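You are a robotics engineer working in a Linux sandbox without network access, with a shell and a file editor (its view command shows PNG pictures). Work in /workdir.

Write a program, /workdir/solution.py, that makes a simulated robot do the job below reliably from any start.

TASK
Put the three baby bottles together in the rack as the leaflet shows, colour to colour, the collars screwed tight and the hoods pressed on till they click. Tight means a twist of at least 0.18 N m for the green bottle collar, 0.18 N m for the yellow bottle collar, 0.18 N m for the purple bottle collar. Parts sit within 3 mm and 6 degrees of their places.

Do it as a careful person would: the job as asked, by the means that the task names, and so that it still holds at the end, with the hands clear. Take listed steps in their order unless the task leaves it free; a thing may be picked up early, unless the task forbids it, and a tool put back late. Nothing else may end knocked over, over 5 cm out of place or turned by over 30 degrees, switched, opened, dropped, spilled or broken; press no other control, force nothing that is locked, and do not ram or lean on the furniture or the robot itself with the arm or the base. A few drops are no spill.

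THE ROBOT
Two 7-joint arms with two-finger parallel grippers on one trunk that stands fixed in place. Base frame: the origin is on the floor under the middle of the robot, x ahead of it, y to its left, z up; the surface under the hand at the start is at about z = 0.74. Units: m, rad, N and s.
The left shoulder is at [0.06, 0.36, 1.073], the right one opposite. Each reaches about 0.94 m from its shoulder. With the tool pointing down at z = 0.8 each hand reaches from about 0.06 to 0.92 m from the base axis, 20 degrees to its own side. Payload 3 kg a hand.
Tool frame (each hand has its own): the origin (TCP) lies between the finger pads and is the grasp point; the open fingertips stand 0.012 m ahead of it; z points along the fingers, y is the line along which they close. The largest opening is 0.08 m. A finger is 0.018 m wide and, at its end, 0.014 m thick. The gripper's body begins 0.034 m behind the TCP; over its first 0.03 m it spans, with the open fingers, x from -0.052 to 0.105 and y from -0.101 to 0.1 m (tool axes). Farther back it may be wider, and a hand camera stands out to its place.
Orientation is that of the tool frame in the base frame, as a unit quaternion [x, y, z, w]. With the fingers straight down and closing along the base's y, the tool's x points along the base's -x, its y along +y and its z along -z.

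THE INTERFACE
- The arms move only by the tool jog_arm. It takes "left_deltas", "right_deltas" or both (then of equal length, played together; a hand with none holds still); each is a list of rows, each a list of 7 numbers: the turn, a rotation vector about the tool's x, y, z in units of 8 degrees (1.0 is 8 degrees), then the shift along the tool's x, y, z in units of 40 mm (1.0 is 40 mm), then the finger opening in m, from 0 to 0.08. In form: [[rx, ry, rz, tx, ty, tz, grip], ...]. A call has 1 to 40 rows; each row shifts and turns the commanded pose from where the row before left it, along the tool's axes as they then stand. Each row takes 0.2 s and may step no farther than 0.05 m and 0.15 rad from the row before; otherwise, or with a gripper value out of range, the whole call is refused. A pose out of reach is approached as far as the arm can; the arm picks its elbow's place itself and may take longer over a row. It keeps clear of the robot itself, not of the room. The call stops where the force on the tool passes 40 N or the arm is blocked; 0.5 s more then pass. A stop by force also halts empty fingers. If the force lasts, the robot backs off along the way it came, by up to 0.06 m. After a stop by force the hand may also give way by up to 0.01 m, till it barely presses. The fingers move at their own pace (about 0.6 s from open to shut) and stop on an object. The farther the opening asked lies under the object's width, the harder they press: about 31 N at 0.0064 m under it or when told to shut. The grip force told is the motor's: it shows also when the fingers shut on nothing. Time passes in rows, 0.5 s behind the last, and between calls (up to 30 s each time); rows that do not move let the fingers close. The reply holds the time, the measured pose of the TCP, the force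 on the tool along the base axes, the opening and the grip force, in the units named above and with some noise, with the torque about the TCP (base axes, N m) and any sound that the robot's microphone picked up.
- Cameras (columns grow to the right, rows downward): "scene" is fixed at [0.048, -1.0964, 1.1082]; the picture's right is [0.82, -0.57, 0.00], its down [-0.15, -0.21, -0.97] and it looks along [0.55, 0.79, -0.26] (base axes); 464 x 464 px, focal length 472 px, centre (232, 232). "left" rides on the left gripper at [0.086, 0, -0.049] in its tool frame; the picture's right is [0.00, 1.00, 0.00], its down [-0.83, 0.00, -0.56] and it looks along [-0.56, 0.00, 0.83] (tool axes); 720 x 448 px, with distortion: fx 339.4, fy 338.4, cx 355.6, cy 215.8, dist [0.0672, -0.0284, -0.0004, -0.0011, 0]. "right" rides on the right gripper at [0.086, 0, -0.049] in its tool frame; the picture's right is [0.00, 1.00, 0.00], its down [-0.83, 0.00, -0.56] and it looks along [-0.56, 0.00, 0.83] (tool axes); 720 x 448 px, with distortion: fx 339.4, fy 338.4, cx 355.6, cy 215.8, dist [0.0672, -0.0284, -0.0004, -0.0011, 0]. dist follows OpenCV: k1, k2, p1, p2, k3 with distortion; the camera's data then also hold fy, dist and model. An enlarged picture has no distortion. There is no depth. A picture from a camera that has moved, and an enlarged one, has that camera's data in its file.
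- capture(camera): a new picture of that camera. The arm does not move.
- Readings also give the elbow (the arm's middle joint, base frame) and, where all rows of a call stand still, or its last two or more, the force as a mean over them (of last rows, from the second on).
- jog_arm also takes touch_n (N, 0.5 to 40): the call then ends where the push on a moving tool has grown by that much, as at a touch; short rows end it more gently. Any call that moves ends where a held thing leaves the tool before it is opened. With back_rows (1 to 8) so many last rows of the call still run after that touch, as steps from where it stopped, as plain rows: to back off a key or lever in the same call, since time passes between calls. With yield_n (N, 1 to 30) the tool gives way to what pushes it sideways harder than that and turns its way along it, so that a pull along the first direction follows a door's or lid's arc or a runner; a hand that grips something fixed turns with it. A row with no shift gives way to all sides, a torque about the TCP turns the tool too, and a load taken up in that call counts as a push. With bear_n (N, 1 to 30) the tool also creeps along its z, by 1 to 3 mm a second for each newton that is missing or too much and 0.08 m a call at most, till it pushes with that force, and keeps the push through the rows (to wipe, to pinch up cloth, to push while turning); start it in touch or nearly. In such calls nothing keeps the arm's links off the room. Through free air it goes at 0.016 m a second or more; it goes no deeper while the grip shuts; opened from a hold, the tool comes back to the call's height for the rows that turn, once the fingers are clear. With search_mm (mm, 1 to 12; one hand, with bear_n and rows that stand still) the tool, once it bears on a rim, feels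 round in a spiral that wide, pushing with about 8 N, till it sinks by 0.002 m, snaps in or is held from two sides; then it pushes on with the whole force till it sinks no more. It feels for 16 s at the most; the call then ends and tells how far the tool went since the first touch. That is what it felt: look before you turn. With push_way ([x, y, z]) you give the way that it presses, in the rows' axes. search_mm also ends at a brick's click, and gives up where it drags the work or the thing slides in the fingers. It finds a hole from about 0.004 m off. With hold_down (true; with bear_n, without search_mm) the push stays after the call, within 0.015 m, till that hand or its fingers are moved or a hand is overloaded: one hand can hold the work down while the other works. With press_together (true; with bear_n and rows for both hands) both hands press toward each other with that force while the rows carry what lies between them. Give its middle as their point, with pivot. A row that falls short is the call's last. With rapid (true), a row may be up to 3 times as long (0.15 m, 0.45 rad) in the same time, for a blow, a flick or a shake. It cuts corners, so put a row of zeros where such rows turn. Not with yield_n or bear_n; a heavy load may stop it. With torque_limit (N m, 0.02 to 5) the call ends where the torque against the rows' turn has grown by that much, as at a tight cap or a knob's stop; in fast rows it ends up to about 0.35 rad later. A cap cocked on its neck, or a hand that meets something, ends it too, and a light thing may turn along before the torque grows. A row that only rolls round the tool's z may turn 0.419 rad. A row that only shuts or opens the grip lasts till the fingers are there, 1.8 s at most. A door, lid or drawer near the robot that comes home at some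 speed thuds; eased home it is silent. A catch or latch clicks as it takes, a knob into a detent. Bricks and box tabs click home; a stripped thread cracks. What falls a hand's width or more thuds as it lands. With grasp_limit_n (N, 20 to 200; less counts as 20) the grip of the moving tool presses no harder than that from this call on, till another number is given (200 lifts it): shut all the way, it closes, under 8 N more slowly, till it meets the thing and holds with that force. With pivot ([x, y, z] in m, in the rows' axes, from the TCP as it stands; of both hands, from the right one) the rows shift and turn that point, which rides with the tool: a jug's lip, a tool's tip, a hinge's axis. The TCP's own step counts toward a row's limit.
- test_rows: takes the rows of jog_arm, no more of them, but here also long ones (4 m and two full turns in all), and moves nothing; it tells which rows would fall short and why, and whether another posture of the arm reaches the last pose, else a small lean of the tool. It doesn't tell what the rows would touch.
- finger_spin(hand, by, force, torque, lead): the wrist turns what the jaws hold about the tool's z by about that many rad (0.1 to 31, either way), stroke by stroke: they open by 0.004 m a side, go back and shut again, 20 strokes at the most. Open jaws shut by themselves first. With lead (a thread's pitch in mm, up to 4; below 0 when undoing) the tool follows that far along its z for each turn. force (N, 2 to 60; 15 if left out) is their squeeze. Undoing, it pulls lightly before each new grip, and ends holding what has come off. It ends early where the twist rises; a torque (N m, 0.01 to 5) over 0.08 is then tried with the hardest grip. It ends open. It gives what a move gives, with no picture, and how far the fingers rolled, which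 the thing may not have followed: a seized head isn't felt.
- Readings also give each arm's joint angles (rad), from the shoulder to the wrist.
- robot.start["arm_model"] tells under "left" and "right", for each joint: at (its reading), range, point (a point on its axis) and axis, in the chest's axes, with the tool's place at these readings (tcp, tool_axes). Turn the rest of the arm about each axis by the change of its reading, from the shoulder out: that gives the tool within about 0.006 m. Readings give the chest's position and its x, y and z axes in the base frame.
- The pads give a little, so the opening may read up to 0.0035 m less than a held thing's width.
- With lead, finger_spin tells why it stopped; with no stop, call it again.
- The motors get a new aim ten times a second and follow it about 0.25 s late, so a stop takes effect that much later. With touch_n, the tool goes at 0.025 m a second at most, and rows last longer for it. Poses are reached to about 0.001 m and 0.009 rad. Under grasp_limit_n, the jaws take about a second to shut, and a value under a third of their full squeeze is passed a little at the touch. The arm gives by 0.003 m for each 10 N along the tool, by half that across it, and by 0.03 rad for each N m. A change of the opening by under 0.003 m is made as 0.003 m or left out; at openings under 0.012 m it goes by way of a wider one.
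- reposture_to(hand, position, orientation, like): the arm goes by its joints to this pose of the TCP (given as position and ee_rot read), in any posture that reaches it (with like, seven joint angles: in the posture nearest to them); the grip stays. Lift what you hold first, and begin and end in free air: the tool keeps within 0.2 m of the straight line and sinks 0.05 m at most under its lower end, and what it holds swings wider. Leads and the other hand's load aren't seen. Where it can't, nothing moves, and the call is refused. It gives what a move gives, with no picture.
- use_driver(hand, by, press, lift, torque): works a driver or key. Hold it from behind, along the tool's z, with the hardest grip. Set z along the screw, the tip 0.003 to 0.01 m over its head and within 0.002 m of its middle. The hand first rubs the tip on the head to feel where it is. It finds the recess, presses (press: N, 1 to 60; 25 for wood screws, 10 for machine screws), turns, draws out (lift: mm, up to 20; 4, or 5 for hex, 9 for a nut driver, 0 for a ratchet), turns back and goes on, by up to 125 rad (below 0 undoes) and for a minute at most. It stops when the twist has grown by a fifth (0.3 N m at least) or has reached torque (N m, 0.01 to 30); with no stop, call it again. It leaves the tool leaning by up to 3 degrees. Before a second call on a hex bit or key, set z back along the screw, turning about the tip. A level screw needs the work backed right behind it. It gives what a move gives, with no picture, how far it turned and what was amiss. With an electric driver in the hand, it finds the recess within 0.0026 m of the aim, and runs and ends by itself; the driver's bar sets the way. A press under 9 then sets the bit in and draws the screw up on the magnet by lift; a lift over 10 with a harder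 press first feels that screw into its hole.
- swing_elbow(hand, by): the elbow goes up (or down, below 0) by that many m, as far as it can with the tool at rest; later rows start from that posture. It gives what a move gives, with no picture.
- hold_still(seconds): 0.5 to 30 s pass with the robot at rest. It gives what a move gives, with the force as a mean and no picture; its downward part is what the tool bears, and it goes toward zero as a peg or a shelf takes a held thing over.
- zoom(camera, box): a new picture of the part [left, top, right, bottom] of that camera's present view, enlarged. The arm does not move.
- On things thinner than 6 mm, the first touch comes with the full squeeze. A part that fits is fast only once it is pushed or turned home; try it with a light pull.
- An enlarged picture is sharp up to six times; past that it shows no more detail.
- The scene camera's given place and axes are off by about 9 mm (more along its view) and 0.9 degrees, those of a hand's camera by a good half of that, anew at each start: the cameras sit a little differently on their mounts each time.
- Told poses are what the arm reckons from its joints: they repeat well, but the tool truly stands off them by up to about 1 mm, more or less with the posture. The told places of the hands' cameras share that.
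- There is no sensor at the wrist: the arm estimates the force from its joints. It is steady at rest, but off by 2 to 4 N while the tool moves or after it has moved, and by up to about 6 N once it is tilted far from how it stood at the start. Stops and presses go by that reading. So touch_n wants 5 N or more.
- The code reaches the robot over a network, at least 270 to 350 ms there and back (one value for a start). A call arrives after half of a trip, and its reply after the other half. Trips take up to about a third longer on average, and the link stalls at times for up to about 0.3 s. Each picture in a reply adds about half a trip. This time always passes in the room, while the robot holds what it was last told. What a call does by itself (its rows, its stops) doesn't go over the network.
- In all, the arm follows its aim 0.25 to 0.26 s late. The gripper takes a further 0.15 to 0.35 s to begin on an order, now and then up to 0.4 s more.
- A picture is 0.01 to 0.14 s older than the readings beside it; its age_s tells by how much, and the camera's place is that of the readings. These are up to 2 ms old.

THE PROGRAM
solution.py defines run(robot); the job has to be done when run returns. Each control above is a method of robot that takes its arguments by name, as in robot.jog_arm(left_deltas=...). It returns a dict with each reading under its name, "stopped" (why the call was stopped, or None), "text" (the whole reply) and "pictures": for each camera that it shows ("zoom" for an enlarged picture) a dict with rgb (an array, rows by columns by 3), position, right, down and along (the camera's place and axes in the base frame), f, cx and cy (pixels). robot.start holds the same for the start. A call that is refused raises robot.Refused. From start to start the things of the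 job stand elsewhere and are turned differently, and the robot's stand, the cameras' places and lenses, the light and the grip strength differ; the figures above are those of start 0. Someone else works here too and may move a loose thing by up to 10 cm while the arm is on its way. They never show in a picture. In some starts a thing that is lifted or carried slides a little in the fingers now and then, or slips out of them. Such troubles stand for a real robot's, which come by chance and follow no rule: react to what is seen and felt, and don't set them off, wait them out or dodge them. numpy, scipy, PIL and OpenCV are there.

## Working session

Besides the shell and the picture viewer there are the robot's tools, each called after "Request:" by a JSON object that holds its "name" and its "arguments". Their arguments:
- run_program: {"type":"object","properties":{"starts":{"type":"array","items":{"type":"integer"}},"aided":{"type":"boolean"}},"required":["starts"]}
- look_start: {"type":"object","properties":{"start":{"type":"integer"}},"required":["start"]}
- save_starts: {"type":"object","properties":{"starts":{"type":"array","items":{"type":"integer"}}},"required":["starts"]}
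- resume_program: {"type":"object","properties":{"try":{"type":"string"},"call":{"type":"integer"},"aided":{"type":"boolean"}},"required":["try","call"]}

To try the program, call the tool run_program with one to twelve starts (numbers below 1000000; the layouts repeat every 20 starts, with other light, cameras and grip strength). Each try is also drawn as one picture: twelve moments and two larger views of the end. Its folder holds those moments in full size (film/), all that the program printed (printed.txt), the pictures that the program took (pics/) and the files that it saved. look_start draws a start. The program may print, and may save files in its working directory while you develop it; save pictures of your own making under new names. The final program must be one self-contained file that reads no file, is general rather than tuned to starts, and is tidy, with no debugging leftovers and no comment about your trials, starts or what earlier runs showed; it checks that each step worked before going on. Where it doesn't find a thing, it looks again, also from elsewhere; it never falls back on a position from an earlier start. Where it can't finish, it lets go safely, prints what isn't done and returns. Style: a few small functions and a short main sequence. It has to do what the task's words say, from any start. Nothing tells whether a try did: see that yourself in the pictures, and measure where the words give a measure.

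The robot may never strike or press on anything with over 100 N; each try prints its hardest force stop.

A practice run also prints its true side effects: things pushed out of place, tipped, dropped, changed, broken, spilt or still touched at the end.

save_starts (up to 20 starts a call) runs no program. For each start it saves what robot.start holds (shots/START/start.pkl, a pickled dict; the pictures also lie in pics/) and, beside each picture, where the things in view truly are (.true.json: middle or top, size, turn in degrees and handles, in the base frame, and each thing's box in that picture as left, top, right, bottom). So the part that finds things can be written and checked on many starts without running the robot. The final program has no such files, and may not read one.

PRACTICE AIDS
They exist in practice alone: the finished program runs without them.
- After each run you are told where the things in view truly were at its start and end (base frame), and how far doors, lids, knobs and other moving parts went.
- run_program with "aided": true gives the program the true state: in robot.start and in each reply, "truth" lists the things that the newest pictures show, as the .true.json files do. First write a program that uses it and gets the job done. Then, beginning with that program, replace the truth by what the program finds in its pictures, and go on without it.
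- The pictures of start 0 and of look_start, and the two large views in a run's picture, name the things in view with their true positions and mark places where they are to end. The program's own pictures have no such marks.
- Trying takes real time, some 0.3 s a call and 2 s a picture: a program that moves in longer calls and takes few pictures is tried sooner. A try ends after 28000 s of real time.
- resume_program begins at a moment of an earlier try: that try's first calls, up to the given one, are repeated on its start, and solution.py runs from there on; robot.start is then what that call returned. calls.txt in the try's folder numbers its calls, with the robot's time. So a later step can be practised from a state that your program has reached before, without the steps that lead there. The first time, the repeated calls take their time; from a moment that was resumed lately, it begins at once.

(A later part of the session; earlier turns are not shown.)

```bash
cd /workdir && cat src/60_plan.py src/70_job.py
```

```text
# ---------------------------------------------------------------- ways to hold a part

@dataclass
class Handling:
    """In mm and N: where the pads take a part and how it goes on, by heights above the bottle's foot."""
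    pads: float           # height of the pads' middle on the part
    widths: tuple         # between which the jaws stop on it
    openings: tuple       # of the jaws as they come and go: roomy, and narrow
    lead: float           # height on the part of the rim that has to find its way
    entry: float          # the part's foot when that rim arrives
    seat: float           # the part's foot when it is in place
    leeway: float = 3     # by how much the hand may stop short of that
    sway: float = 0       # radius of the circles that help it past an edge
    closing: float = 0    # the opening asked to hold it
    squeeze: float = 200
    soft: bool = False


HANDLING = {"bottle": Handling(109, (32, 39), (60, 46), 0, 22, 0),
            "ring": Handling(47, (48, 53), (72, 61), 44, 74, 54),
            "straw": Handling(89.5, (9, 13), (48, 24), 73, 50, 32.5),
            "teat": Handling(13, (18, 30), (52, 44), 0, 131, 120, leeway=6, sway=1.5, closing=22, soft=True),
            "collar": Handling(14, (40, 49), (66, 56), 0, 122, 111, leeway=1.3, sway=1.5),
            "hood": Handling(22, (40, 49), (66, 56), 0, 124, 116, squeeze=20, soft=True)}
ORDER = list(HANDLING)
HOVER = 0.06
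MOST_TILT, MOST_BANK = 55 * DEG, 20 * DEG
AWKWARD = 3  # the cost of a hold from which it pays to move the part first


@dataclass(eq=False)
class Hold:
    """The jaws on a part, and a stance in which an arm might take or leave it so."""
    cost: float
    grip: np.ndarray      # the part's pose in the tool frame
    opening: float
    widths: tuple
    fits: bool            # whether the part can go onto a bottle in this hold
    swing: float = 0      # by how much the shutting jaws turn the part into line
    part: Thing = None
    arm: Arm = None
    stance: np.ndarray = None
    sight: tuple = None   # how the camera saw the part when the jaws had shut

    def __lt__(self, other):
        return self.cost < other.cost


@cache
def hand_points(opening):
    """Points on the faces of the hand that look along the fingers."""
    half = opening / 2 / MM
    faces = [(-9, 9, half + 14, 12), (-10, 10, half + 19, -2), (-11, 11, half + 27, -16), (-19, 19, 101, -34),
             (-52, -30, 17, -45), (75, 110, 13, -49), (30, 75, 6, -68), (-45, 45, 100, -108), (-80, 80, 80, -170)]
    return np.vstack([box(np.linspace(x0, x1, int((x1 - x0) / cell) + 2), np.linspace(-y, y, int(2 * y / cell) + 2), (z,))
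                      for x0, x1, y, z in faces for cell in [6 if z > -60 else 20]])


def upright_tilt(grip):
    """The tilt of the tool at which a held part stands upright."""
    return np.arctan2(-grip[0, 2], -grip[2, 2])


def lowered(kind, grip, tilt, spot=(0, 0), yaw=0.0):
    """The stance in which a held part touches the table at a spot."""
    held = Thing(kind, None, tool_pose(stance_at((0, 0, 0), yaw, tilt)) @ grip)
    return stance_at((*(spot - held.middle()[:2]), TABLE - held.corners()[:, 2].min()), yaw, tilt)


def put_down_tilts(kind, grip):
    """The tool's tilt at which a held part rests on the table the usual way, and the nearest that the hand has room for."""
    ideal = min((wrapped(upright_tilt(grip) + sign * RESTS[kind][0][1] * DEG) for sign in (-1, 1)), key=abs)
    for tilt in np.linspace(np.clip(ideal, -MOST_TILT, MOST_TILT), 0, 15):
        if moved(tool_pose(lowered(kind, grip, tilt)), hand_points(0.02))[:, 2].min() > TABLE + 2.5 * MM:
            break
    return ideal, tilt


@dataclass
class Pads:
    """In mm and degrees: one place for the pads on a part."""
    point: tuple          # between them, on the part
    depth: float          # how far out along the fingers that lies
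    openings: tuple
    widths: tuple
    cost: float = 0
    fits: bool = False
    swing: float = 0
    spins: tuple = tuple(np.arange(0, 360, 7.5))  # the turns about the part's axis that will do


def pad_places(kind, slant):
    """Where the pads can take a part with the fingers at a slant to its axis."""
    handling, angle = HANDLING[kind], slant * DEG
    usual = Pads((0, 0, handling.pads), 3, handling.openings, handling.widths, 0.2 * (slant != 0), slant == 0)
    if kind == "straw":
        if abs(slant) < 85:
            knob = handling.pads + 12 * np.cos(angle) + 9 * abs(np.sin(angle))
            yield replace(usual, point=(0, 0, knob), depth=0, cost=abs(slant - 40) * DEG, fits=abs(slant) <= 50)
        for height, swing in product((44, 30, 22), (0, -35, 35, -60, 60)) if abs(slant) >= 60 else ():
            if height + abs(swing) < 85:
                openings = (abs(swing) * 0.8 + 8,) if swing else (36, 18)
                yield Pads((0, 0, height), 9, openings, (4, 8), 1.5 - height / 88 + abs(swing) / 35, swing=swing)
    elif kind == "ring":
        for skew in (0, -15, 15, -30, 30) if abs(slant) <= 45 else ():
            yield replace(usual, cost=abs(skew) / 30, spins=(skew, skew + 180))
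        for side, spin in product((-1, 1), (-90, 90)) if abs(slant) >= 60 else ():
            yield Pads((side * 49, -6 * np.sign(spin * slant), 22), 3, (24, 18), (3.5, 9), spins=(spin,))
    elif kind != "bottle" or abs(slant) <= 95:
        yield usual
        if abs(slant) > 45:
            yield replace(usual, depth=8, cost=0.8)


@cache
def holds_on(kind):
    """All ways to hold a kind of part, and for each the tool's pose in the part's frame."""
    holds = []
    for slant in range(-180, 180, 5):
        for pads in pad_places(kind, slant):
            hand, point = shift(z=pads.depth * MM) @ turn(y=slant * DEG - np.pi), shift(*np.multiply(pads.point, -MM))
            grips = [hand @ turn(z=-spin * DEG) @ point for spin in pads.spins]
            ideal, tilt = put_down_tilts(kind, grips[0])
            cost = pads.cost + 0.3 * abs(tilt) + ((ideal - tilt) / (30 * DEG)) ** 2
            holds += [Hold(cost + extra, grip, opening * MM, pads.widths, pads.fits, pads.swing * DEG)
                      for grip in grips for opening, extra in zip(pads.openings, (0, 0.4))]
    return holds, np.linalg.inv([hold.grip for hold in holds])


# ---------------------------------------------------------------- room for the hand

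MARGINS = np.array([3, 6, 10, 16, 25]) * MM


class Relief:
    """Height map of some things on the table, widened by each of the MARGINS."""
    CELL, CORNER, SIZE = 2.5 * MM, np.array([-0.05, -1.2]), (560, 960)

    def __init__(self, things):
        self.top = np.zeros(self.SIZE, np.float32)
        pieces = [moved(thing.pose, piece) for thing in things for _, group in SHAPES[thing.kind] for piece in group]
        for piece in sorted(pieces, key=lambda piece: piece[:, 2].max()):
            outline = cv2.convexHull(np.column_stack(self.cells(piece)[::-1]))
            cv2.fillConvexPoly(self.top, outline, float(piece[:, 2].max()))
        sizes = 2 * np.round(MARGINS / self.CELL).astype(int) + 1
        self.widened = [np.maximum(TABLE + min(margin / 4, 2 * MM), min(margin, 8 * MM) +
                                   cv2.dilate(self.top, cv2.getStructuringElement(cv2.MORPH_ELLIPSE, (size, size))))
                        for margin, size in zip(MARGINS, sizes)]

    def cells(self, points):
        cells = np.round((points[:, :2] - self.CORNER) / self.CELL)
        return tuple(np.clip(cells, 0, np.subtract(self.SIZE, 1)).astype(np.int32).T)

    def depth(self, points):
        """How deep points dip into the widest relief; below 0 if they are clear of it."""
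        return np.max(self.widened[-1][self.cells(points)] - points[:, 2])

    def has_room(self, thing):
        """Whether a thing on the table stays well clear of all else."""
        return self.widened[3][self.cells(thing.corners())].max() < TABLE + 5 * MM

    def clearance(self, stance, opening):
        """The widest margin that the hand keeps at a stance, and on its way straight down to it."""
        points = moved(tool_pose(stance), hand_points(opening))
        cells = self.cells(points)
        return next((margin for margin, top in zip(MARGINS[::-1], self.widened[::-1]) if np.all(top[cells] < points[:, 2])), 0)


def ranked(holds, relief):
    """Of holds in the order of their cost, those that the arm reaches clear of the relief, the best first."""
    rated = []
    for hold in holds:
        while rated and rated[0].cost < hold.cost + 0.2 + 8 * MM / MARGINS[-1]:
            yield heapq.heappop(rated)
        clearance = relief.clearance(hold.stance, hold.opening)
        for turns in (-1, 0, 1) if clearance else ():
            stance = np.array([*hold.stance[:3], wrapped(hold.stance[3]) + 2 * np.pi * turns, *hold.stance[4:]])
            strain = hold.arm.strain(stance)
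            if strain < np.inf and hold.arm.strain(stance + UP * HOVER) < np.inf:
                heapq.heappush(rated, replace(hold, cost=hold.cost + strain + 8 * MM / clearance, stance=stance))
    yield from sorted(rated)


def swung(tools, angles):
    """Tool poses, each turned by an angle about the vertical through its fingertips."""
    turns, tips = np.tile(np.eye(4), (len(tools), 1, 1)), tools @ [0, 0, 9 * MM, 1]
    turns[:, :3, :3] = Rotation.from_rotvec(np.outer(angles, [0, 0, 1])).as_matrix()
    turns[:, :, 3] += tips - np.einsum("nij,nj->ni", turns, tips)
    return turns @ tools


def grasps(arm, part, relief, to_fit=False, tried=()):
    """The holds in which an arm can take a part, the best first. Those like a tool pose already tried come late."""
    holds, tools = holds_on(part.kind)
    tools = swung(part.pose @ tools, [hold.swing for hold in holds])
    slope, bank = np.arccos(np.clip(-tools[:, 2, 2], -1, 1)), np.arcsin(np.clip(abs(tools[:, 2, 1]), 0, 1))
    costs = [hold.cost for hold in holds] + 0.5 * slope + 3 * bank
    for old in tried:
        alike = (tools[:, :3, 1] @ old[:3, 1]) ** 2 + ramp(tools[:, :3, 2] @ old[:3, 2], np.cos(20 * DEG), 1)
        costs += 0.7 * alike * (np.linalg.norm(tools[:, :3, 3] - old[:3, 3], axis=1) < 0.012)
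    possible = (slope < MOST_TILT + DEG) & (bank < MOST_BANK)
    possible &= [not to_fit or (hold.fits and not part.askew) for hold in holds]
    roomy = (k for k in np.argsort(costs)
             if possible[k] and (not holds[k].swing or relief.has_room(replace(part, pose=tools[k] @ holds[k].grip))))
    return ranked((replace(holds[k], cost=costs[k], part=part, arm=arm, stance=stance_of(tools[k])) for k in roomy), relief)


def first_in_reach(*rankings):
    """The best hold whose stance the robot finds no fault with, or None."""
    failed = []
    for hold in heapq.merge(*rankings):
        if len(failed) < 15 and all(np.linalg.norm((hold.stance - old) * [10, 10, 10, 1, 1, 1]) > 0.2 for old in failed):
            if hold.arm.reaches(hold.stance + UP * 2 * HOVER, hold.stance):
                return hold
            failed.append(hold.stance)
    return None


# ---------------------------------------------------------------- the table and what is on it

class Bench:
    """What is known about the table, and the moves that depend on it."""

    def __init__(self, robot):
        self.arms = [Arm(robot, name) for name in ("left", "right")]
        self.fitter = self.rack = self.safe_area = None
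        self.fixtures, self.loose, self.seats, self.tight = [], [], {}, set()
        self.stacks = {colour: [] for colour in COLOURS}
        self.tried = []        # tool poses at which the present part has been taken or missed
        self.last_seen = None  # where a part has just gone missing
        self.sweeps = 0        # searches of the whole table that were in vain

    def parts(self):
        return self.loose + [part for stack in self.stacks.values() for part in stack]

    def things(self):
        return self.fixtures + self.parts()

    def missing(self):
        return list((Counter(PARTS) - Counter((part.kind, part.colour) for part in self.parts())).elements())

    def progress(self, colour):
        """How many steps are done on a bottle; screwing the collar counts as half a step."""
        return len(self.stacks[colour]) - 0.5 * (len(self.stacks[colour]) == 5 and colour not in self.tight)

    def lose(self, part):
        self.loose.remove(part)
        self.last_seen = part.middle()[:2]

    def under(self, part):
        """The colour of the place in the rack that a part is over, if any."""
        return next((colour for colour, seat in self.seats.items()
                     if np.linalg.norm((part.middle() - seat[:3, 3])[:2]) < 0.015), None)

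    def move_seat(self, colour, change):
        self.seats[colour] = change @ self.seats[colour]
        for part in self.stacks[colour]:
            part.pose = change @ part.pose

    def relief(self, without):
        """The relief without one part, and without the bottle that it is over."""
        left_out = [without] + self.stacks.get(self.under(without), [])
        return Relief([thing for thing in self.things() if thing not in left_out])

    def finished_bottles(self):
        """The room that the bottles will take up in the rack."""
        return [Thing(kind, colour, seat @ shift(z=HANDLING[kind].seat * MM) @ turn(z=np.pi / 2))
                for colour, seat in self.seats.items() for kind in ("bottle", "ring", "hood")]

    def park(self, but=None):
        for arm in self.arms:
            if arm is not but and np.linalg.norm(arm.stance() - arm.home) > 0.05:
                self.travel(arm, arm.home)

    def travel(self, arm, goal):
        """Go to a stance over the top of everything on the way, with the other arm out of the way."""
        if goal is not arm.home:
            self.park(but=arm)
        start, points, load = arm.stance(), hand_points(WIDE_OPEN), arm.hold and arm.hold.part
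        if load:
            points = np.vstack([points, Thing(load.kind, None, arm.hold.grip).corners()])
        relief = Relief([thing for thing in self.things() if thing is not load])
        floor = max([TABLE] + [part.top() for part in self.loose if not load])
        path = np.linspace(start, goal, 3 * int(np.linalg.norm((goal - start) * [1, 1, 0, 0.1, 0.1, 0.1]) / 0.042) + 4)
        hands = [moved(tool_pose(stance), points) for stance in path]
        rises = [max(0, relief.depth(hand) + 0.012, floor - hand[:, 2].min() + 0.012) for hand in hands]
        heights = maximum_filter1d(path[:, 2] + rises, 7)
        path[:, 2] = np.minimum(np.maximum.accumulate(heights), np.maximum.accumulate(heights[::-1])[::-1])
        arm.move(*path[::3], goal)

    def look_from_above(self, arm, place, yaw):
        stance = stance_at((place[0] - 0.1 * np.cos(yaw), place[1] - 0.1 * np.sin(yaw), HIGH), yaw, -15 * DEG)
        for _ in range(12):
            stance[3] = np.clip(stance[3], *arm.yaw_range(stance) + [0.3, -0.3])
            if arm.strain(stance) > 0.4:
                stance[:2] += 0.15 * (arm.shoulder[:2] + [0.45, 0] - stance[:2])
        with suppress(FellShort):
            self.travel(arm, stance)
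        if not arm.hold and arm.opening < WIDE_OPEN:
            arm.open(WIDE_OPEN)
        view = arm.look()
        if arm.hold:
            view.hide(arm.hold.part)
        return view

    def look_round(self, arm, place):
        """Three pictures of a place from above, from new sides after each search in vain."""
        ahead = heading(place[:2] - arm.shoulder[:2]) + wrapped(self.sweeps * 25 * DEG, 70 * DEG)
        return [self.look_from_above(arm, place, ahead + angle * DEG) for angle in (70, 0, -70)]

    def fit_all(self, views, reaches, doubt=0.01):
        """Find how the cameras sit on their mounts, along with the places of all that they show."""
        unknowns = {thing: freedom(thing, doubt) for thing in self.things() if thing.kind != "leaflet"}
        fit(views, {**unknowns, **{view.eye: (None, MOUNT_SPREAD) for view in views}}, reaches)

    def find_rack(self, views):
        for spread in (0, 0.3, 0.55):
            for arm in self.arms:
                views.append(self.look_from_above(arm, (0.6, arm.side * (0.08 + spread)), 0))
            rack, score = find_fixture("rack", views, [])
            if score > 0.4:
                return rack
        raise Trouble("the rack is nowhere to be seen")

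    def survey(self):
        """Find the rack, the other fixtures and the parts."""
        for arm in self.arms:
            arm.move(arm.stance() + UP * max(0, HIGH - arm.stance()[2]))
        views = []
        centre = self.find_rack(views).middle()
        self.fitter = min(self.arms, key=lambda arm: np.linalg.norm(arm.shoulder - centre))
        for arm in sorted(self.arms, key=lambda arm: arm is self.fitter):
            for ahead, aside, yaw in ((-0.03, 0.36, 0), (0.1, 0.36, -80), (0.05, 0.33, 70)):
                views.append(self.look_from_above(arm, centre[:2] + [ahead, arm.side * aside], arm.side * yaw * DEG))
        self.take_stock(views)
        if self.missing():
            self.search(lambda: not self.missing())
        self.safe_area = cv2.convexHull(np.float32([thing.middle()[:2] for thing in self.things()]))

    def take_stock(self, views):
        for kind in FIXTURES:
            fixture, score = find_fixture(kind, views, self.fixtures)
            if score > 0.3 or kind == "rack":
                self.fixtures.append(fixture)
        self.rack = self.fixtures[0]
        for sure, any_way in ((0.75, False), (0.7, False), (0.7, True), (0.5, True)):
            self.fit_all(views, (8, 5, 3))
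            for arm in self.arms:
                arm.eye.blur = 17
            self.loose += find_parts(self.missing(), views, self.things(), sure, any_way)
        self.fit_all(views, (3, 2))

    def study_rack(self):
        """From close above the rack, refine the fitter's camera and tell each hole's colour by its tag."""
        arm, views, centre = self.fitter, [], self.rack.middle()
        low, high = arm.yaw_range(centre)
        for yaw in np.linspace(low + 0.15, high - 0.15, 4):
            with suppress(FellShort):
                self.travel(arm, stance_at((*centre[:2], TABLE + 0.2), yaw))
            views.append(arm.look())

        def tag_score(choice):
            tags = moved(choice[0], box((-43,), HOLES, (30,)))
            return sum(view.sample(view.paint[colour] * view.open, view.project(tag[None, None])[0]).item()
                       for view in views for tag, colour in zip(tags, choice[1]))

        self.rack.pose, colours = max(product(either_way(self.rack), permutations(COLOURS)), key=tag_score)
        if tag_score((self.rack.pose, colours)) < 4:
            raise Trouble("the rack's tags can't be read")
        self.fit_all(views, (8, 4, 2), doubt=2 * MM)
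        arm.eye.blur = 9
        self.seats = {colour: self.rack.pose @ shift(0, y * MM, 8 * MM) for colour, y in zip(colours, HOLES)}

    def follow_rack(self):
        """Look for the rack again, in case it has been moved with all that is in it."""
        rack, score = find_fixture("rack", self.look_round(self.fitter, self.rack.middle()), [])
        pose = max(either_way(rack), key=lambda pose: pose[:3, 0] @ self.rack.pose[:3, 0])
        if score > 0.3 and np.abs(rack.corners().mean(axis=0) - self.rack.corners().mean(axis=0)).max() > 4 * MM:
            for colour in COLOURS:
                self.move_seat(colour, pose @ np.linalg.inv(self.rack.pose))
            self.rack.pose = pose

    def review(self, views, sure=0.8, any_way=False):
        """Follow up parts that are missing or have been moved."""
        gone = [part for part in self.loose if absent(part, views)]
        wanted = self.missing() + [(part.kind, part.colour) for part in (gone if any_way else self.loose)]
        for new in find_parts(wanted, views, [thing for thing in self.things() if thing not in gone], sure, any_way):
            twins = [part for part in self.loose if (part.kind, part.colour) == (new.kind, new.colour)
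                     and np.linalg.norm(part.middle() - new.middle()) < 0.14]
            if (new.kind, new.colour) in self.missing():
                self.loose.append(new)
            elif twins:
                twin = min(twins, key=lambda part: (part not in gone, np.linalg.norm(part.middle() - new.middle())))
                twin.pose, twin.askew = new.pose, new.askew

    def search(self, found):
        """Look for missing parts from above until found(): where one was last seen, then all over the table."""
        centre = self.rack.middle()[:2]
        places = [] if self.last_seen is None else [self.last_seen]
        places += sorted((centre + offset for offset in ((-0.15, 0), (-0.1, -0.45), (0.15, -0.4), (0.15, 0.4), (-0.1, 0.4))),
                         key=lambda place: np.linalg.norm(place - (places + [centre])[0]))
        for place in places:
            arm = min(self.arms, key=lambda arm: np.linalg.norm(arm.shoulder[:2] - place) - 0.15 * (arm is self.fitter))
            self.review(self.look_round(arm, place), max(0.55, 0.72 - 0.09 * self.sweeps), any_way=True)
            if found():
                self.last_seen, self.sweeps = None, 0
                return
        self.sweeps += 1
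```

```bash
cd /workdir && cat src/80_steps.py src/90_main.py dev/hook.py
```

```text
# ---------------------------------------------------------------- taking parts and putting them down

def follow(part, view):
    """Refine the place of a resting part; tells whether it is still about there."""
    seen = replace(part)
    fit([view], {seen: freedom(seen)}, (14, 8, 4, 2))
    LOG("follow", seen, view)
    if agreement(seen, [view]) < 0.45 or np.linalg.norm(seen.middle() - part.middle()) > 0.012:
        return False
    part.pose = seen.pose
    return True


def sight(arm, view, grip, spread):
    """The held part's pose in the tool frame as a picture makes it look, and how well the picture bears it out."""
    seen = replace(arm.hold.part, pose=arm.tool() @ grip)
    fit([view], {seen: (arm.tool(), np.multiply(spread, [MM, MM, MM, DEG, DEG, DEG]))}, (20, 12, 6, 3, 2))
    LOG("sight", seen, view)
    return np.linalg.inv(arm.tool()) @ seen.pose, view.support(seen)[0]


def check_grip(arm, view):
    """Follow any slide of the held part in the fingers since they shut."""
    hold, slanted = arm.hold, abs(upright_tilt(arm.hold.grip)) > 10 * DEG
    before, sharpness = hold.sight
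    now, support = sight(arm, view, before, (2 * slanted, 0, 4, 0, 3 * slanted, 0))
    slid, lead = now @ np.linalg.inv(before) @ hold.grip, [0, 0, HANDLING[hold.part.kind].lead * MM]
    LOG("grip", arm, slid, hold.grip, support, sharpness)
    if support > 0.5 * sharpness and np.linalg.norm(moved(slid, lead) - moved(hold.grip, lead)) > 1.3 * MM:
        hold.grip, hold.part.pose = slid, arm.tool() @ slid


def take(bench, hold):
    """From just above a part, go down and shut the jaws on it."""
    arm, handling = hold.arm, HANDLING[hold.part.kind]
    bench.tried.append(tool_pose(hold.stance))
    arm.move(hold.stance + UP * (HOVER - 0.015))
    for above in (8 * MM, 0):
        if not arm.nudge(hold.stance[:3] + [0, 0, above] - arm.read("position"), step=5 * MM, touch_n=9):
            arm.ease_off()
            break
    arrived = arm.read("position")[2] < hold.stance[2] + 2.5 * MM
    width = arm.shut(handling.closing * MM, handling.squeeze) if arrived else 0
    LOG("picked", hold, arm)
    if not hold.widths[0] < width < hold.widths[1]:
        arm.let_go(hold.opening)
        bench.lose(hold.part)
        raise Trouble(f"the jaws didn't get hold of the {hold.part}")
    miss = np.linalg.inv(arm.tool()) @ tool_pose(hold.stance)
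    arm.hold = replace(hold, grip=shift(miss[0, 3], 0, miss[2, 3]) @ turn(y=miss[0, 2]) @ hold.grip)


def pick(bench, hold):
    """Look at a part from just above its hold, take it and lift it."""
    arm, part, expected = hold.arm, hold.part, hold.part.pose
    arm.opening = hold.opening
    bench.travel(arm, hold.stance + UP * HOVER)
    view = arm.look()
    if not follow(part, view):
        bench.lose(part)
    bench.review([view])
    stance = stance_of(part.pose @ np.linalg.inv(expected) @ tool_pose(hold.stance), hold.stance[3])
    if part not in bench.loose or np.linalg.norm(stance[:3] - hold.stance[:3]) > 0.015:
        raise Trouble(f"the {part} isn't where it was")
    if not bench.relief(without=part).clearance(stance, hold.opening):
        raise Trouble(f"something is in the way of the {part}")
    take(bench, replace(hold, stance=stance))
    if hold.fits and arm is bench.fitter and not HANDLING[part.kind].soft:
        arm.hold.sight = sight(arm, arm.look(), arm.hold.grip, (2, 0.5, 3, 0.5, 3, part.kind == "ring"))
    arm.nudge([0, 0, 0.025], step=0.01)


def free_spots(bench, relief, arm):
    """Places among the things on the table, with room around them, that this arm and the fitter reach; the best first."""
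    room = cv2.distanceTransform((relief.top == 0).astype(np.uint8), cv2.DIST_L2, 5) * relief.CELL
    spots = np.array(list(product(np.arange(0.3, 0.9, 0.02), np.arange(-0.8, 0.8, 0.02))))
    inside = np.array([cv2.pointPolygonTest(bench.safe_area, tuple(spot), True) for spot in spots])
    spans = np.array([np.linalg.norm(spots - each.shoulder[:2], axis=1) for each in (arm, bench.fitter)])
    cost = 0.15 * np.sum(ramp(abs(spans - 0.52), 0.13, 0.43), axis=0) - np.minimum(room[relief.cells(spots)], 0.1)
    cost += 0.02 * np.linalg.norm(spots - bench.rack.middle()[:2], axis=1) + 0.02 * ramp(inside, 0.04, 0) + (inside < -0.005)
    for _ in range(12):
        best = spots[cost.argmin()]
        cost[np.linalg.norm(spots - best, axis=1) < 0.05] = np.inf
        yield best


def at_rest(hold, spot, yaw):
    """A held part as it will lie or stand once it has been let go at a spot."""
    ideal = put_down_tilts(hold.part.kind, hold.grip)[0]
    return replace(hold.part, askew=False, pose=tool_pose(lowered(hold.part.kind, hold.grip, ideal, spot, yaw)) @ hold.grip)


def ways_to_put_down(bench, hold):
    """Stances in which to leave a held part so that the fitter can take it as it needs, the best first."""
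    kind, ways = hold.part.kind, []
    relief = Relief([thing for thing in bench.things() if thing is not hold.part] + bench.finished_bottles())
    tilt = put_down_tilts(kind, hold.grip)[1]
    for count, spot in enumerate(free_spots(bench, relief, hold.arm)):
        stances = [lowered(kind, hold.grip, tilt, spot, yaw) for yaw in np.arange(0, 360, 30) * DEG]
        for way in ranked([replace(hold, cost=0.1 * count, stance=stance) for stance in stances], relief):
            placed = at_rest(hold, spot, way.stance[3])
            if relief.has_room(placed):
                ways.append(way)
                way.cost += next((then.cost for then in grasps(bench.fitter, placed, relief, True)), 10)
                if kind not in ("ring", "straw"):
                    break
        if count >= 4 and any(way.cost < 10 for way in ways):
            break
    return sorted(ways)


def put_down(bench, arm):
    """Leave the held part on the table, or else where it was taken, and see that it stays behind."""
    hold, part = arm.hold, arm.hold.part
    stance = (first_in_reach(ways_to_put_down(bench, hold)) or hold).stance
    bench.travel(arm, stance + UP * 0.015)
    arm.nudge(stance[:3] - [0, 0, 2.5 * MM] - arm.read("position"), step=2.5 * MM, touch_n=6)
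    LOG("passed", hold, arm)
    arm.let_go(hold.opening)
    part.pose, part.askew = at_rest(hold, part.middle()[:2], stance[3]).pose, False
    view = arm.look()
    if not follow(part, view):
        if arm.shut(squeeze=20):
            arm.hold = hold
            raise Trouble(f"the {part} clings to a finger")
        bench.lose(part)
        bench.review([view])


def pass_over(bench, parts):
    """Put one of some parts where the fitter can take it as it needs, or else a neighbour that is in the way."""
    def distance(other):
        return min(np.linalg.norm(other.middle() - part.middle()) for part in parts)

    bench.park()
    neighbours = sorted((other for other in bench.loose if 0 < distance(other) < 0.15), key=distance)
    for group in [parts] + [[other] for other in neighbours]:
        hold = first_in_reach(*(grasps(arm, part, bench.relief(without=part), False, bench.tried)
                                for part in group for arm in bench.arms))
        if hold:
            pick(bench, hold)
            return put_down(bench, hold.arm)
    raise Trouble(f"there is no way to take the {parts[0]}")


def make_room(bench):
    """Move those parts away from the rack that will be much harder to get at once it is full."""
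    def least_cost(part, others):
        relief = Relief(others)
        return next((hold.cost for hold in heapq.merge(*(grasps(arm, part, relief) for arm in bench.arms))), np.inf)

    for part in list(bench.loose):
        beside = abs(moved(np.linalg.inv(bench.rack.pose), part.middle()))
        if part.kind != "bottle" and part in bench.loose and np.all(beside[:2] < (0.14, 0.3)) and not bench.under(part):
            later = [other for other in bench.loose if other is not part and ORDER.index(other.kind) >= ORDER.index(part.kind)]
            then = least_cost(part, bench.fixtures + bench.finished_bottles() + later)
            if then > 1.8 and then > 1 + least_cost(part, [thing for thing in bench.things() if thing is not part]):
                pass_over(bench, [part])


# ---------------------------------------------------------------- fitting parts

def fitting_stance(hold, seat, foot, yaw):
    """The stance with the held part upright over a seat, its foot so many mm above the bottle's."""
    lead, stance = HANDLING[hold.part.kind].lead, stance_at((0, 0, 0), yaw, upright_tilt(hold.grip))
    stance[:3] = moved(seat, [0, 0, (foot + lead) * MM]) - moved(tool_pose(stance) @ hold.grip, [0, 0, lead * MM])
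    return stance


def fitting_yaws(bench, hold):
    if hold.part.kind != "ring":
        return np.arange(0, 360, 15) * DEG
    handles = heading((tool_pose(np.zeros(6)) @ hold.grip)[:3, 0])
    return heading(bench.rack.pose[:3, 1]) - handles + np.array([0, np.pi])


def upright_on(seat, part, foot):
    """The pose of a part upright over a seat and turned as it is, its foot so many mm above the bottle's."""
    return shift(*moved(seat, [0, 0, foot * MM])) @ turn(z=heading(part.pose[:3, 0]))


def way_to(part, seat, foot):
    """The shift that brings a part over a seat, its foot so many mm above the bottle's."""
    lead = HANDLING[part.kind].lead
    return moved(seat, [0, 0, (foot + lead) * MM]) - moved(part.pose, [0, 0, lead * MM])


def aim(bench, colour, view):
    """Bring a bottle's place up to date by what shows on top of it, or by the rack; tells whether that is as expected."""
    stack = bench.stacks[colour]
    mark = [bench.rack, *(part for part in stack if part.kind in ("bottle", "straw", "teat"))][-1]
    seen = replace(mark, kind="capped teat" if len(stack) > 4 else mark.kind)
    fit([view], {seen: (shift(*mark.middle()), np.array([4 * MM, 4 * MM, 0, 0, 0, 0]))}, (14, 8, 4, 2))
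    support, share = view.support(seen)
    LOG("aim", replace(seen, kind=mark.kind), view, (seen.pose - mark.pose)[:3, 3], support, share)
    expected = support > (0.18 if mark.kind in ("bottle", "straw") else 0.5)
    if expected and share > 0.55 and mark is not bench.rack:
        bench.move_seat(colour, seen.pose @ np.linalg.inv(mark.pose))
    return share < 0.2 or (expected and np.linalg.norm(seen.pose - mark.pose) < (3 if mark is bench.rack else 9) * MM)


def line_up(arm, seat):
    """Bring the held part to just above where it meets the bottle."""
    part = arm.hold.part
    for above, step in ((7, 5 * MM), (3.5, 2 * MM)):
        if not arm.nudge(way_to(part, seat, HANDLING[part.kind].entry + above), step, touch_n=9):
            break
    LOG("entry", part, arm, way_to(part, seat, HANDLING[part.kind].entry))


def insert(arm, seat):
    """Lower the held part into its place, in small circles where it tends to catch; tells whether it got there."""
    part, handling = arm.hold.part, HANDLING[arm.hold.part.kind]
    for sway in (handling.sway, handling.sway, 2.2, 2.2):
        way = way_to(part, seat, handling.seat - 3)
        heights = np.linspace(0, way[2], int(np.clip(-way[2] / MM / (0.45 if sway else 2.5), 2, 39)) + 1)[1:]
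        radii, angles = sway * MM * ramp(heights - way[2], 4 * MM, 6.5 * MM), np.arange(len(heights)) * 60 * DEG
        path = np.column_stack([way[0] + radii * np.cos(angles), way[1] + radii * np.sin(angles), heights])
        arm.slide(np.diff(path, axis=0, prepend=0), touch_n=10)
        LOG("depth", part, arm, way_to(part, seat, handling.seat))
        if way_to(part, seat, handling.seat)[2] > -handling.leeway * MM:
            return True
        if way_to(part, seat, handling.seat - 3)[2] - way[2] < 2 * MM:
            line_up(arm, seat)
    return False


def press_on(arm):
    """Press the held hood down, harder and harder; tells whether it clicked."""
    arm.clicked = False
    arm.nudge([0, 0, -0.018], step=2 * MM, touch_n=6)
    for push in (22, 26, 30):
        if not arm.clicked:
            arm.wait(8, bear_n=push, grasp_limit_n=push)
    for _ in range(3):
        if not arm.clicked:
            arm.nudge([0, 0, -1.2 * MM])
    return arm.clicked


def inspect(bench, part, colour, view):
    """Measure a part just fitted, and by it the bottle's axis; tells whether the part sits in its place."""
    seen = replace(part)
    fit([view], {seen: (part.pose, np.array([MM, MM, 0, 0, 0, (part.kind == "ring") * 5 * DEG]))}, (8, 4, 2))
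    off = (seen.pose - part.pose)[:3, 3]
    LOG("inspect", seen, view, off)
    if view.support(seen)[0] < 0.25 or np.linalg.norm(off) > 2.5 * MM:
        return False
    if part.kind != "ring":
        bench.move_seat(colour, shift(*off * 0.7))
    part.pose = seen.pose
    return True


def settle(bench, colour):
    """Fit the part that the fitter holds right over a bottle, let go and see that it sits.

    A collar or a hood may have taken hold of the bottle, so it is never carried away again."""
    arm, seat, home = bench.fitter, bench.seats[colour], False
    hold, part, handling = arm.hold, arm.hold.part, HANDLING[arm.hold.part.kind]
    with suppress(Dropped):
        line_up(arm, seat)
        home = press_on(arm) if part.kind == "hood" else insert(arm, seat)
        if not home and part.kind not in ("collar", "hood"):
            arm.nudge(way_to(part, seat, handling.entry + 15) * [0, 0, 1])
            raise Trouble(f"the {part} doesn't go into its place")
        if not home and part.kind == "collar":
            arm.nudge(way_to(part, seat, handling.seat), step=2 * MM, touch_n=6)
    bench.tried.append(arm.tool())
    arm.let_go(hold.opening)
    part.pose = upright_on(seat, part, handling.seat)
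    if not (home and (inspect(bench, part, colour, arm.look()) or part.kind == "hood")):
        raise Trouble(f"the {part} doesn't sit in its place")
    bench.loose.remove(part)
    bench.stacks[colour].append(part)
    bench.tried.clear()


def put_on(bench, colour):
    """Carry the part in the fitter's hand to a bottle, take aim and fit it."""
    arm, stack = bench.fitter, bench.stacks[colour]
    hold, handling = arm.hold, HANDLING[arm.hold.part.kind]
    for last_look in (False, True):
        seat, relief = bench.seats[colour], Relief([thing for thing in bench.things() if thing not in stack + [hold.part]])
        stances = [fitting_stance(hold, seat, handling.seat, yaw) for yaw in fitting_yaws(bench, hold)]
        way = first_in_reach(ranked([replace(hold, cost=0, stance=stance) for stance in stances], relief))
        if not way:
            raise Trouble(f"the {hold.part} can't be brought to the rack in this hold")
        over = (max(thing.top() for thing in stack + [bench.rack]) - seat[2, 3]) / MM + 22
        over -= handling.lead if hold.part.kind == "ring" else 0
        bench.travel(arm, fitting_stance(hold, seat, over, way.stance[3]))
        view = arm.look()
        if hold.sight and not last_look:
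            check_grip(arm, view)
        view.hide(hold.part)
        if aim(bench, colour, view) or last_look:
            break
        bench.follow_rack()
    arm.move(fitting_stance(hold, bench.seats[colour], over - 10, way.stance[3]))
    settle(bench, colour)


# ---------------------------------------------------------------- screwing

TIGHT, TIGHT_FOOT, PITCH, COLLAR_OPENING = 0.27, 104, 3, 0.058


def unseat_collar(bench, colour, reason):
    """Count a collar as lying loose on its bottle, so that it is taken and seated anew."""
    collar = bench.stacks[colour].pop()
    collar.pose = upright_on(bench.seats[colour], collar, HANDLING["collar"].seat)
    bench.loose.append(collar)
    raise Trouble(f"the {collar} {reason}")


def grip_collar(bench, colour, turning):
    """Take the collar on a bottle by its upper step, with room in the wrist to turn it so far; tells the room."""
    arm, collar = bench.fitter, bench.stacks[colour][-1]
    place = np.array([*bench.seats[colour][:2, 3], collar.pose[2, 3] + 26.5 * MM])
    low, high = arm.yaw_range(place)
    stance = stance_at(place, min(high, max(arm.stance()[3], low + turning)))
    if np.linalg.norm(arm.stance()[:3] - place) > 0.015:
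        arm.opening = COLLAR_OPENING
        bench.travel(arm, stance + UP * 0.045)
    else:
        arm.roll(arm.stance()[3] - stance[3])
    arm.move(stance + UP * 2 * MM)
    arm.nudge(place - arm.read("position"), step=2 * MM)
    if not 39 < arm.shut() < 49:
        arm.let_go(COLLAR_OPENING)
        unseat_collar(bench, colour, "can't be gripped to turn it")
    return arm.stance()[3] - low


def turn_collar(bench, colour, push):
    """One stroke of the wrist, with the bottle pressed into the rack to hold it."""
    arm, collar, room = bench.fitter, bench.stacks[colour][-1], grip_collar(bench, colour, 2 * np.pi)
    before, lowest = arm.stance()[3], bench.seats[colour][2, 3] + TIGHT_FOOT * MM
    arm.wait(4, bear_n=push)
    arm.roll(room, bear_n=push)
    collar.pose[2, 3] = max(lowest, collar.pose[2, 3] - PITCH * MM * (before - arm.stance()[3]) / (2 * np.pi))
    LOG("stroke", colour, arm, before, [], (collar.pose[2, 3] - lowest) / MM)
    arm.ease_off()
    arm.open(COLLAR_OPENING)
    return collar.pose[2, 3] > lowest


def final_twist(bench, colour):
    """Press hard and turn a collar on in small steps; tells the twist that it bears."""
    arm, twists = bench.fitter, []
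    grip_collar(bench, colour, 100 * DEG)
    before = arm.stance()[3]
    for push in (12, 18):
        arm.wait(4, bear_n=push)
    arm.roll(50 * DEG, step=0.1, bear_n=22)
    for _ in range(7):
        arm.roll(5 * DEG, bear_n=22)
        twists.append(arm.read("moment")[2])
    LOG("stroke", colour, arm, before, twists, 0)
    arm.ease_off()
    arm.open(COLLAR_OPENING)
    return np.mean(twists)


def screw_tight(bench, colour):
    """Turn a collar down its thread, and on until the twist is well over what is asked."""
    for _ in range(5):
        if not turn_collar(bench, colour, 13):
            break
    for push in (16, 19, 22, 22):
        if final_twist(bench, colour) > TIGHT:
            return
        turn_collar(bench, colour, push)
    unseat_collar(bench, colour, "doesn't get tight")


def handle_angle(bench, colour):
    """By how much the handles of a bottle are turned off the rack's length, anticlockwise; its collar has to be down."""
    arm, ring = bench.fitter, bench.stacks[colour][1]
    bench.travel(arm, stance_at(moved(bench.seats[colour], [0, 0, 0.2]), arm.stance()[3]))
    view = arm.look()
    if not aim(bench, colour, view):
        unseat_collar(bench, colour, "hasn't gone down its thread")
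    poses = [bench.seats[colour] @ shift(z=HANDLING["ring"].seat * MM) @ turn(z=yaw) for yaw in np.arange(0, 180, 6) * DEG]
    ring.pose = max(poses, key=lambda pose: np.sum(view.edges(replace(ring, pose=pose), 6)[3]))
    fit([view], {ring: (ring.pose, np.array([MM, MM, 0, 0, 0, 5 * DEG]))}, (8, 4, 2))
    LOG("handles", ring, view)
    return wrapped(heading(ring.pose[:3, 0]) - heading(bench.rack.pose[:3, 1]), np.pi)


def align_handles(bench, colour):
    """Turn the whole bottle by its collar, in the tightening sense, until the handles lie along the rack."""
    for _ in range(4):
        angle = handle_angle(bench, colour)
        if abs(angle) < 2.5 * DEG:
            return
        grip_collar(bench, colour, angle % np.pi + 40 * DEG)
        bench.fitter.roll(angle % np.pi - 0.5 * DEG, step=0.2)
        bench.fitter.let_go(COLLAR_OPENING)
    raise Trouble(f"the handles of the {colour} bottle don't lie along the rack")


# ---------------------------------------------------------------- the job

def free_hands(bench):
    """Put down whatever is still held."""
    for arm in bench.arms:
        if arm.hold and arm.grips():
            put_down(bench, arm)
        elif arm.hold:
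            bench.lose(arm.hold.part)
            arm.open(arm.hold.opening)
        arm.ease_off()


def add_part(bench, kind, colour):
    """Fit a part to a bottle, or else bring it to where the fitter can take it as it needs."""
    def candidates():
        return [part for part in bench.loose if part.kind == kind and part.colour in (colour, "blue", "beige")]

    if not candidates():
        bench.search(candidates)
    if not candidates():
        raise Trouble(f"no {kind} for the {colour} bottle is to be seen")
    arm, seat = bench.fitter, bench.seats[colour]
    perched = [part for part in candidates() if bench.under(part) == colour and part.lean() < 30 * DEG]
    for part in perched:
        part.pose, part.askew = upright_on(seat, part, -way_to(part, seat, 0)[2] / MM), False
    bench.park(but=arm)
    hold = first_in_reach(*(grasps(arm, part, bench.relief(without=part), True, bench.tried)
                            for part in perched or candidates()))
    if not hold or (hold.cost > AWKWARD and not bench.tried and not perched):
        pass_over(bench, candidates())
    elif perched:
        arm.opening = hold.opening
        bench.travel(arm, hold.stance + UP * HOVER)
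        take(bench, hold)
        settle(bench, colour)
    else:
        pick(bench, hold)
        put_on(bench, colour)


def advance(bench, colour):
    """Set right what has gone wrong before, then get on with the next step of the leaflet for one bottle."""
    free_hands(bench)
    if bench.missing() and bench.last_seen is not None and not bench.sweeps:
        bench.search(lambda: not bench.missing())
    done = bench.progress(colour)
    if done < 2:
        make_room(bench)
    if done == 4.5:
        screw_tight(bench, colour)
        align_handles(bench, colour)
        bench.tight.add(colour)
    else:
        add_part(bench, ORDER[int(done)], colour)


def assemble(bench):
    """Take each step on all three bottles before the next; screw a collar as soon as it is on."""
    tries = Counter()
    while steps := [step for step in ((bench.progress(colour), colour) for colour in COLOURS)
                    if step[0] < len(ORDER) and tries[step] < 14]:
        step = min(steps, key=lambda step: (int(step[0]), tries[step] // 5))
        tries[step] += 1
        try:
            advance(bench, step[1])
        except Trouble as trouble:
            print(f"Trouble: {trouble}")


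def run(robot):
    bench = Bench(robot)
    LOG("start", bench)
    try:
        bench.survey()
        bench.study_rack()
        LOG("survey", bench)
        assemble(bench)
    except (Trouble, robot.Refused) as trouble:
        print(f"Trouble: {trouble}")
    for step in (free_hands, free_hands, Bench.park):
        with suppress(Trouble, robot.Refused):
            step(bench)
    for colour in COLOURS:
        if bench.progress(colour) < len(ORDER):
            print(f"Not done: the {colour} bottle, from its {ORDER[int(bench.progress(colour))]} on")


# ======== practice only ========
import pickle, time, traceback
np.set_printoptions(precision=1, suppress=True, linewidth=200)
class Spy:
    def __init__(s, robot): s.r, s.start, s.n, s.clock, s.truth, s.Refused, s.t0 = robot, robot.start, 0, 0, [], robot.Refused, time.time()
    def __getattr__(s, name):
        def call(**k):
            r = getattr(s.r, name)(**k); s.n += 1; s.clock = r.get('clock', s.clock)
            if name == 'capture': s.truth = r.get('truth', [])
            extra = [l for l in r['text'].split('\n') if l.startswith(('heard', 'search')) or 'first touch' in l]
            if name == 'test_rows' and 'fall short' in r['text']: out('  test', r['text'][:170])
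            if r['stopped'] or extra:
                h = 'left' if 'left_deltas' in k else 'right'
                out('  STOP' if r['stopped'] else '  note', str(r['stopped']).replace('the force on the tool changed by as much as was asked', 'touch').split(';')[0][:120], [e[:200] for e in extra], {a: b for a, b in k.items() if 'deltas' not in a and a != 'push_way'}, r.get(h + '_position'), r.get(h + '_ft_force'), r.get(h + '_gripper_width'))
            return r
        return call
SPY = BENCH = None; NV = 0
LOGF = open('log.txt', 'w')
def out(*a): print(f'[{SPY.n} {SPY.clock:.0f}s]', *a, file=LOGF, flush=True)
_print = print
def print(*a, **k):
    if 'file' not in k and SPY: out('PRINT', *a)
    _print(*a, **k)
def terr(t):
    c = [x for x in SPY.truth if t.kind in x['name'] and (t.kind != 'bottle' or 'baby' in x['name']) and (t.colour in x['name'] or t.kind in ('teat', 'straw'))]
    if not c: return ''
    x = min(c, key=lambda x: np.linalg.norm(t.middle() - x['centre']))
    return f"err {(t.middle() - x['centre']) * 1000} tilt {np.degrees(np.arccos(min(1, t.pose[2, 2]))):.1f}/{x.get('tilt', 0)}" + (f" yaw {np.degrees(heading(t.pose[:3, 0])):.1f}/{x['yaw']}" if t.kind == 'ring' else '')
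_look = Arm.look
def look(arm):
    v = _look(arm); v.n = SPY.n; v.truth = SPY.truth
    v.meta = dict(hand=arm.name, tool=arm.tool(), width=float(arm.read('gripper_width')), eye=arm.eye.pose, blur=arm.eye.blur, truth=SPY.truth, things=[(t.kind, t.colour, t.pose.copy(), t.askew) for t in BENCH.things()],
                  load=arm.hold and (arm.hold.part.kind, arm.hold.part.colour, arm.hold.part.pose), seats=dict(BENCH.seats), tags=[])
    VIEWS[v.n] = v.meta
    return v
VIEWS = {}
_move = Arm.move
def move(arm, *stances):
    try: _move(arm, *stances)
    except Trouble as t:
        if not isinstance(t, Dropped): out('  SHORT', arm.name, 'goal', stances[-1][:3] * 1000, np.degrees(stances[-1][3:]), 'at', arm.stance()[:3] * 1000, np.degrees(arm.stance()[3:]), arm.reply[arm.name + '_joint angles'], arm.reply['text'][:300].replace('\n', ' | '))
        raise
Arm.move = move
Arm.look = look
def LOG(tag, *a):
    global BENCH
    if tag == 'start': BENCH = a[0]; return
    for v in a:
        if isinstance(v, View): v.meta['tags'].append((tag, a[0].kind, a[0].colour, a[0].pose))
    sup = lambda: 'sup %.2f seen %.2f' % a[1].support(a[0]) + f' pic {a[1].n}'
    if tag == 'survey':
        out('survey', len(BENCH.loose), BENCH.missing(), [(f.kind, f.pose[:2, 3] * 1000) for f in BENCH.fixtures], [(m.eye.pose[:3, 3] * 1000, np.degrees(Rotation.from_matrix(m.eye.pose[:3, :3]).as_rotvec()) * 10) for m in BENCH.arms], 'real %.0f' % (time.time() - SPY.t0))
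    elif tag in ('follow', 'axis', 'handles'): out(tag, a[0], a[0].middle() * 1000, sup(), terr(a[0]))
    elif tag in ('picked', 'passed'): out(tag, a[0].part, 'ASKEW' * a[0].part.askew, a[1].name, a[1].read('position') * 1000, np.degrees(a[1].stance()[3:]), 'slant %.0f open %.0f cost %.1f w %.1f' % (np.degrees(upright_tilt(a[0].grip)), a[0].opening * 1000, a[0].cost, 1000 * a[1].read('gripper_width')))
    elif tag == 'sight': pass
    elif tag == 'aim': out(tag, a[0], 'off', a[2] * 1000, 'sup %.2f seen %.2f' % a[3:5], f'pic {a[1].n}', terr(a[0]) if a[0].colour else '', '| load', terr(BENCH.fitter.hold.part) if BENCH.fitter.hold else '')
    elif tag == 'grip':
        m, g1, g0 = a[:3]; T = m.tool(); t = m.hold.part; L = [0, 0, HANDLING[t.kind].lead * MM]; d = (moved(g1, L) - moved(g0, L)) * 1000
        out(tag + (' SLID' if np.linalg.norm(d) > 1.3 else ''), t, d, 'lean %.1f' % np.degrees(upright_tilt(g1) - upright_tilt(g0)), 'sup %.2f/%.2f' % a[3:5], f'pic {SPY.n}', terr(Thing(t.kind, t.colour, T @ g1)), '| before', terr(Thing(t.kind, t.colour, T @ g0)), np.degrees(m.stance()[3:]))
    elif tag in ('entry', 'depth'): out(tag, a[2] * 1000, 'F', a[1].read('ft_force'))
    elif tag == 'inspect': out(tag, a[0], 'off', a[2] * 1000, sup(), terr(a[0]))
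    elif tag == 'stroke': out(tag, a[0], 'turned %.0f' % np.degrees(a[2] - a[1].stance()[3]), np.round(np.array(a[3]) * 100), 'left %.1f' % a[4], a[1].read('position') * 1000, a[1].read('ft_force'), 'w %.1f' % (1000 * a[1].read('gripper_width')))
    else: out(tag, *a)
_run = run
def run(robot):
    global SPY
    SPY = Spy(robot)
    try: _run(SPY)
    except Exception: out(traceback.format_exc()); raise
    finally:
        out('end real %.0f cpu %.0f' % (time.time() - SPY.t0, time.process_time())); pickle.dump(VIEWS, open('views.pkl', 'wb'))
```

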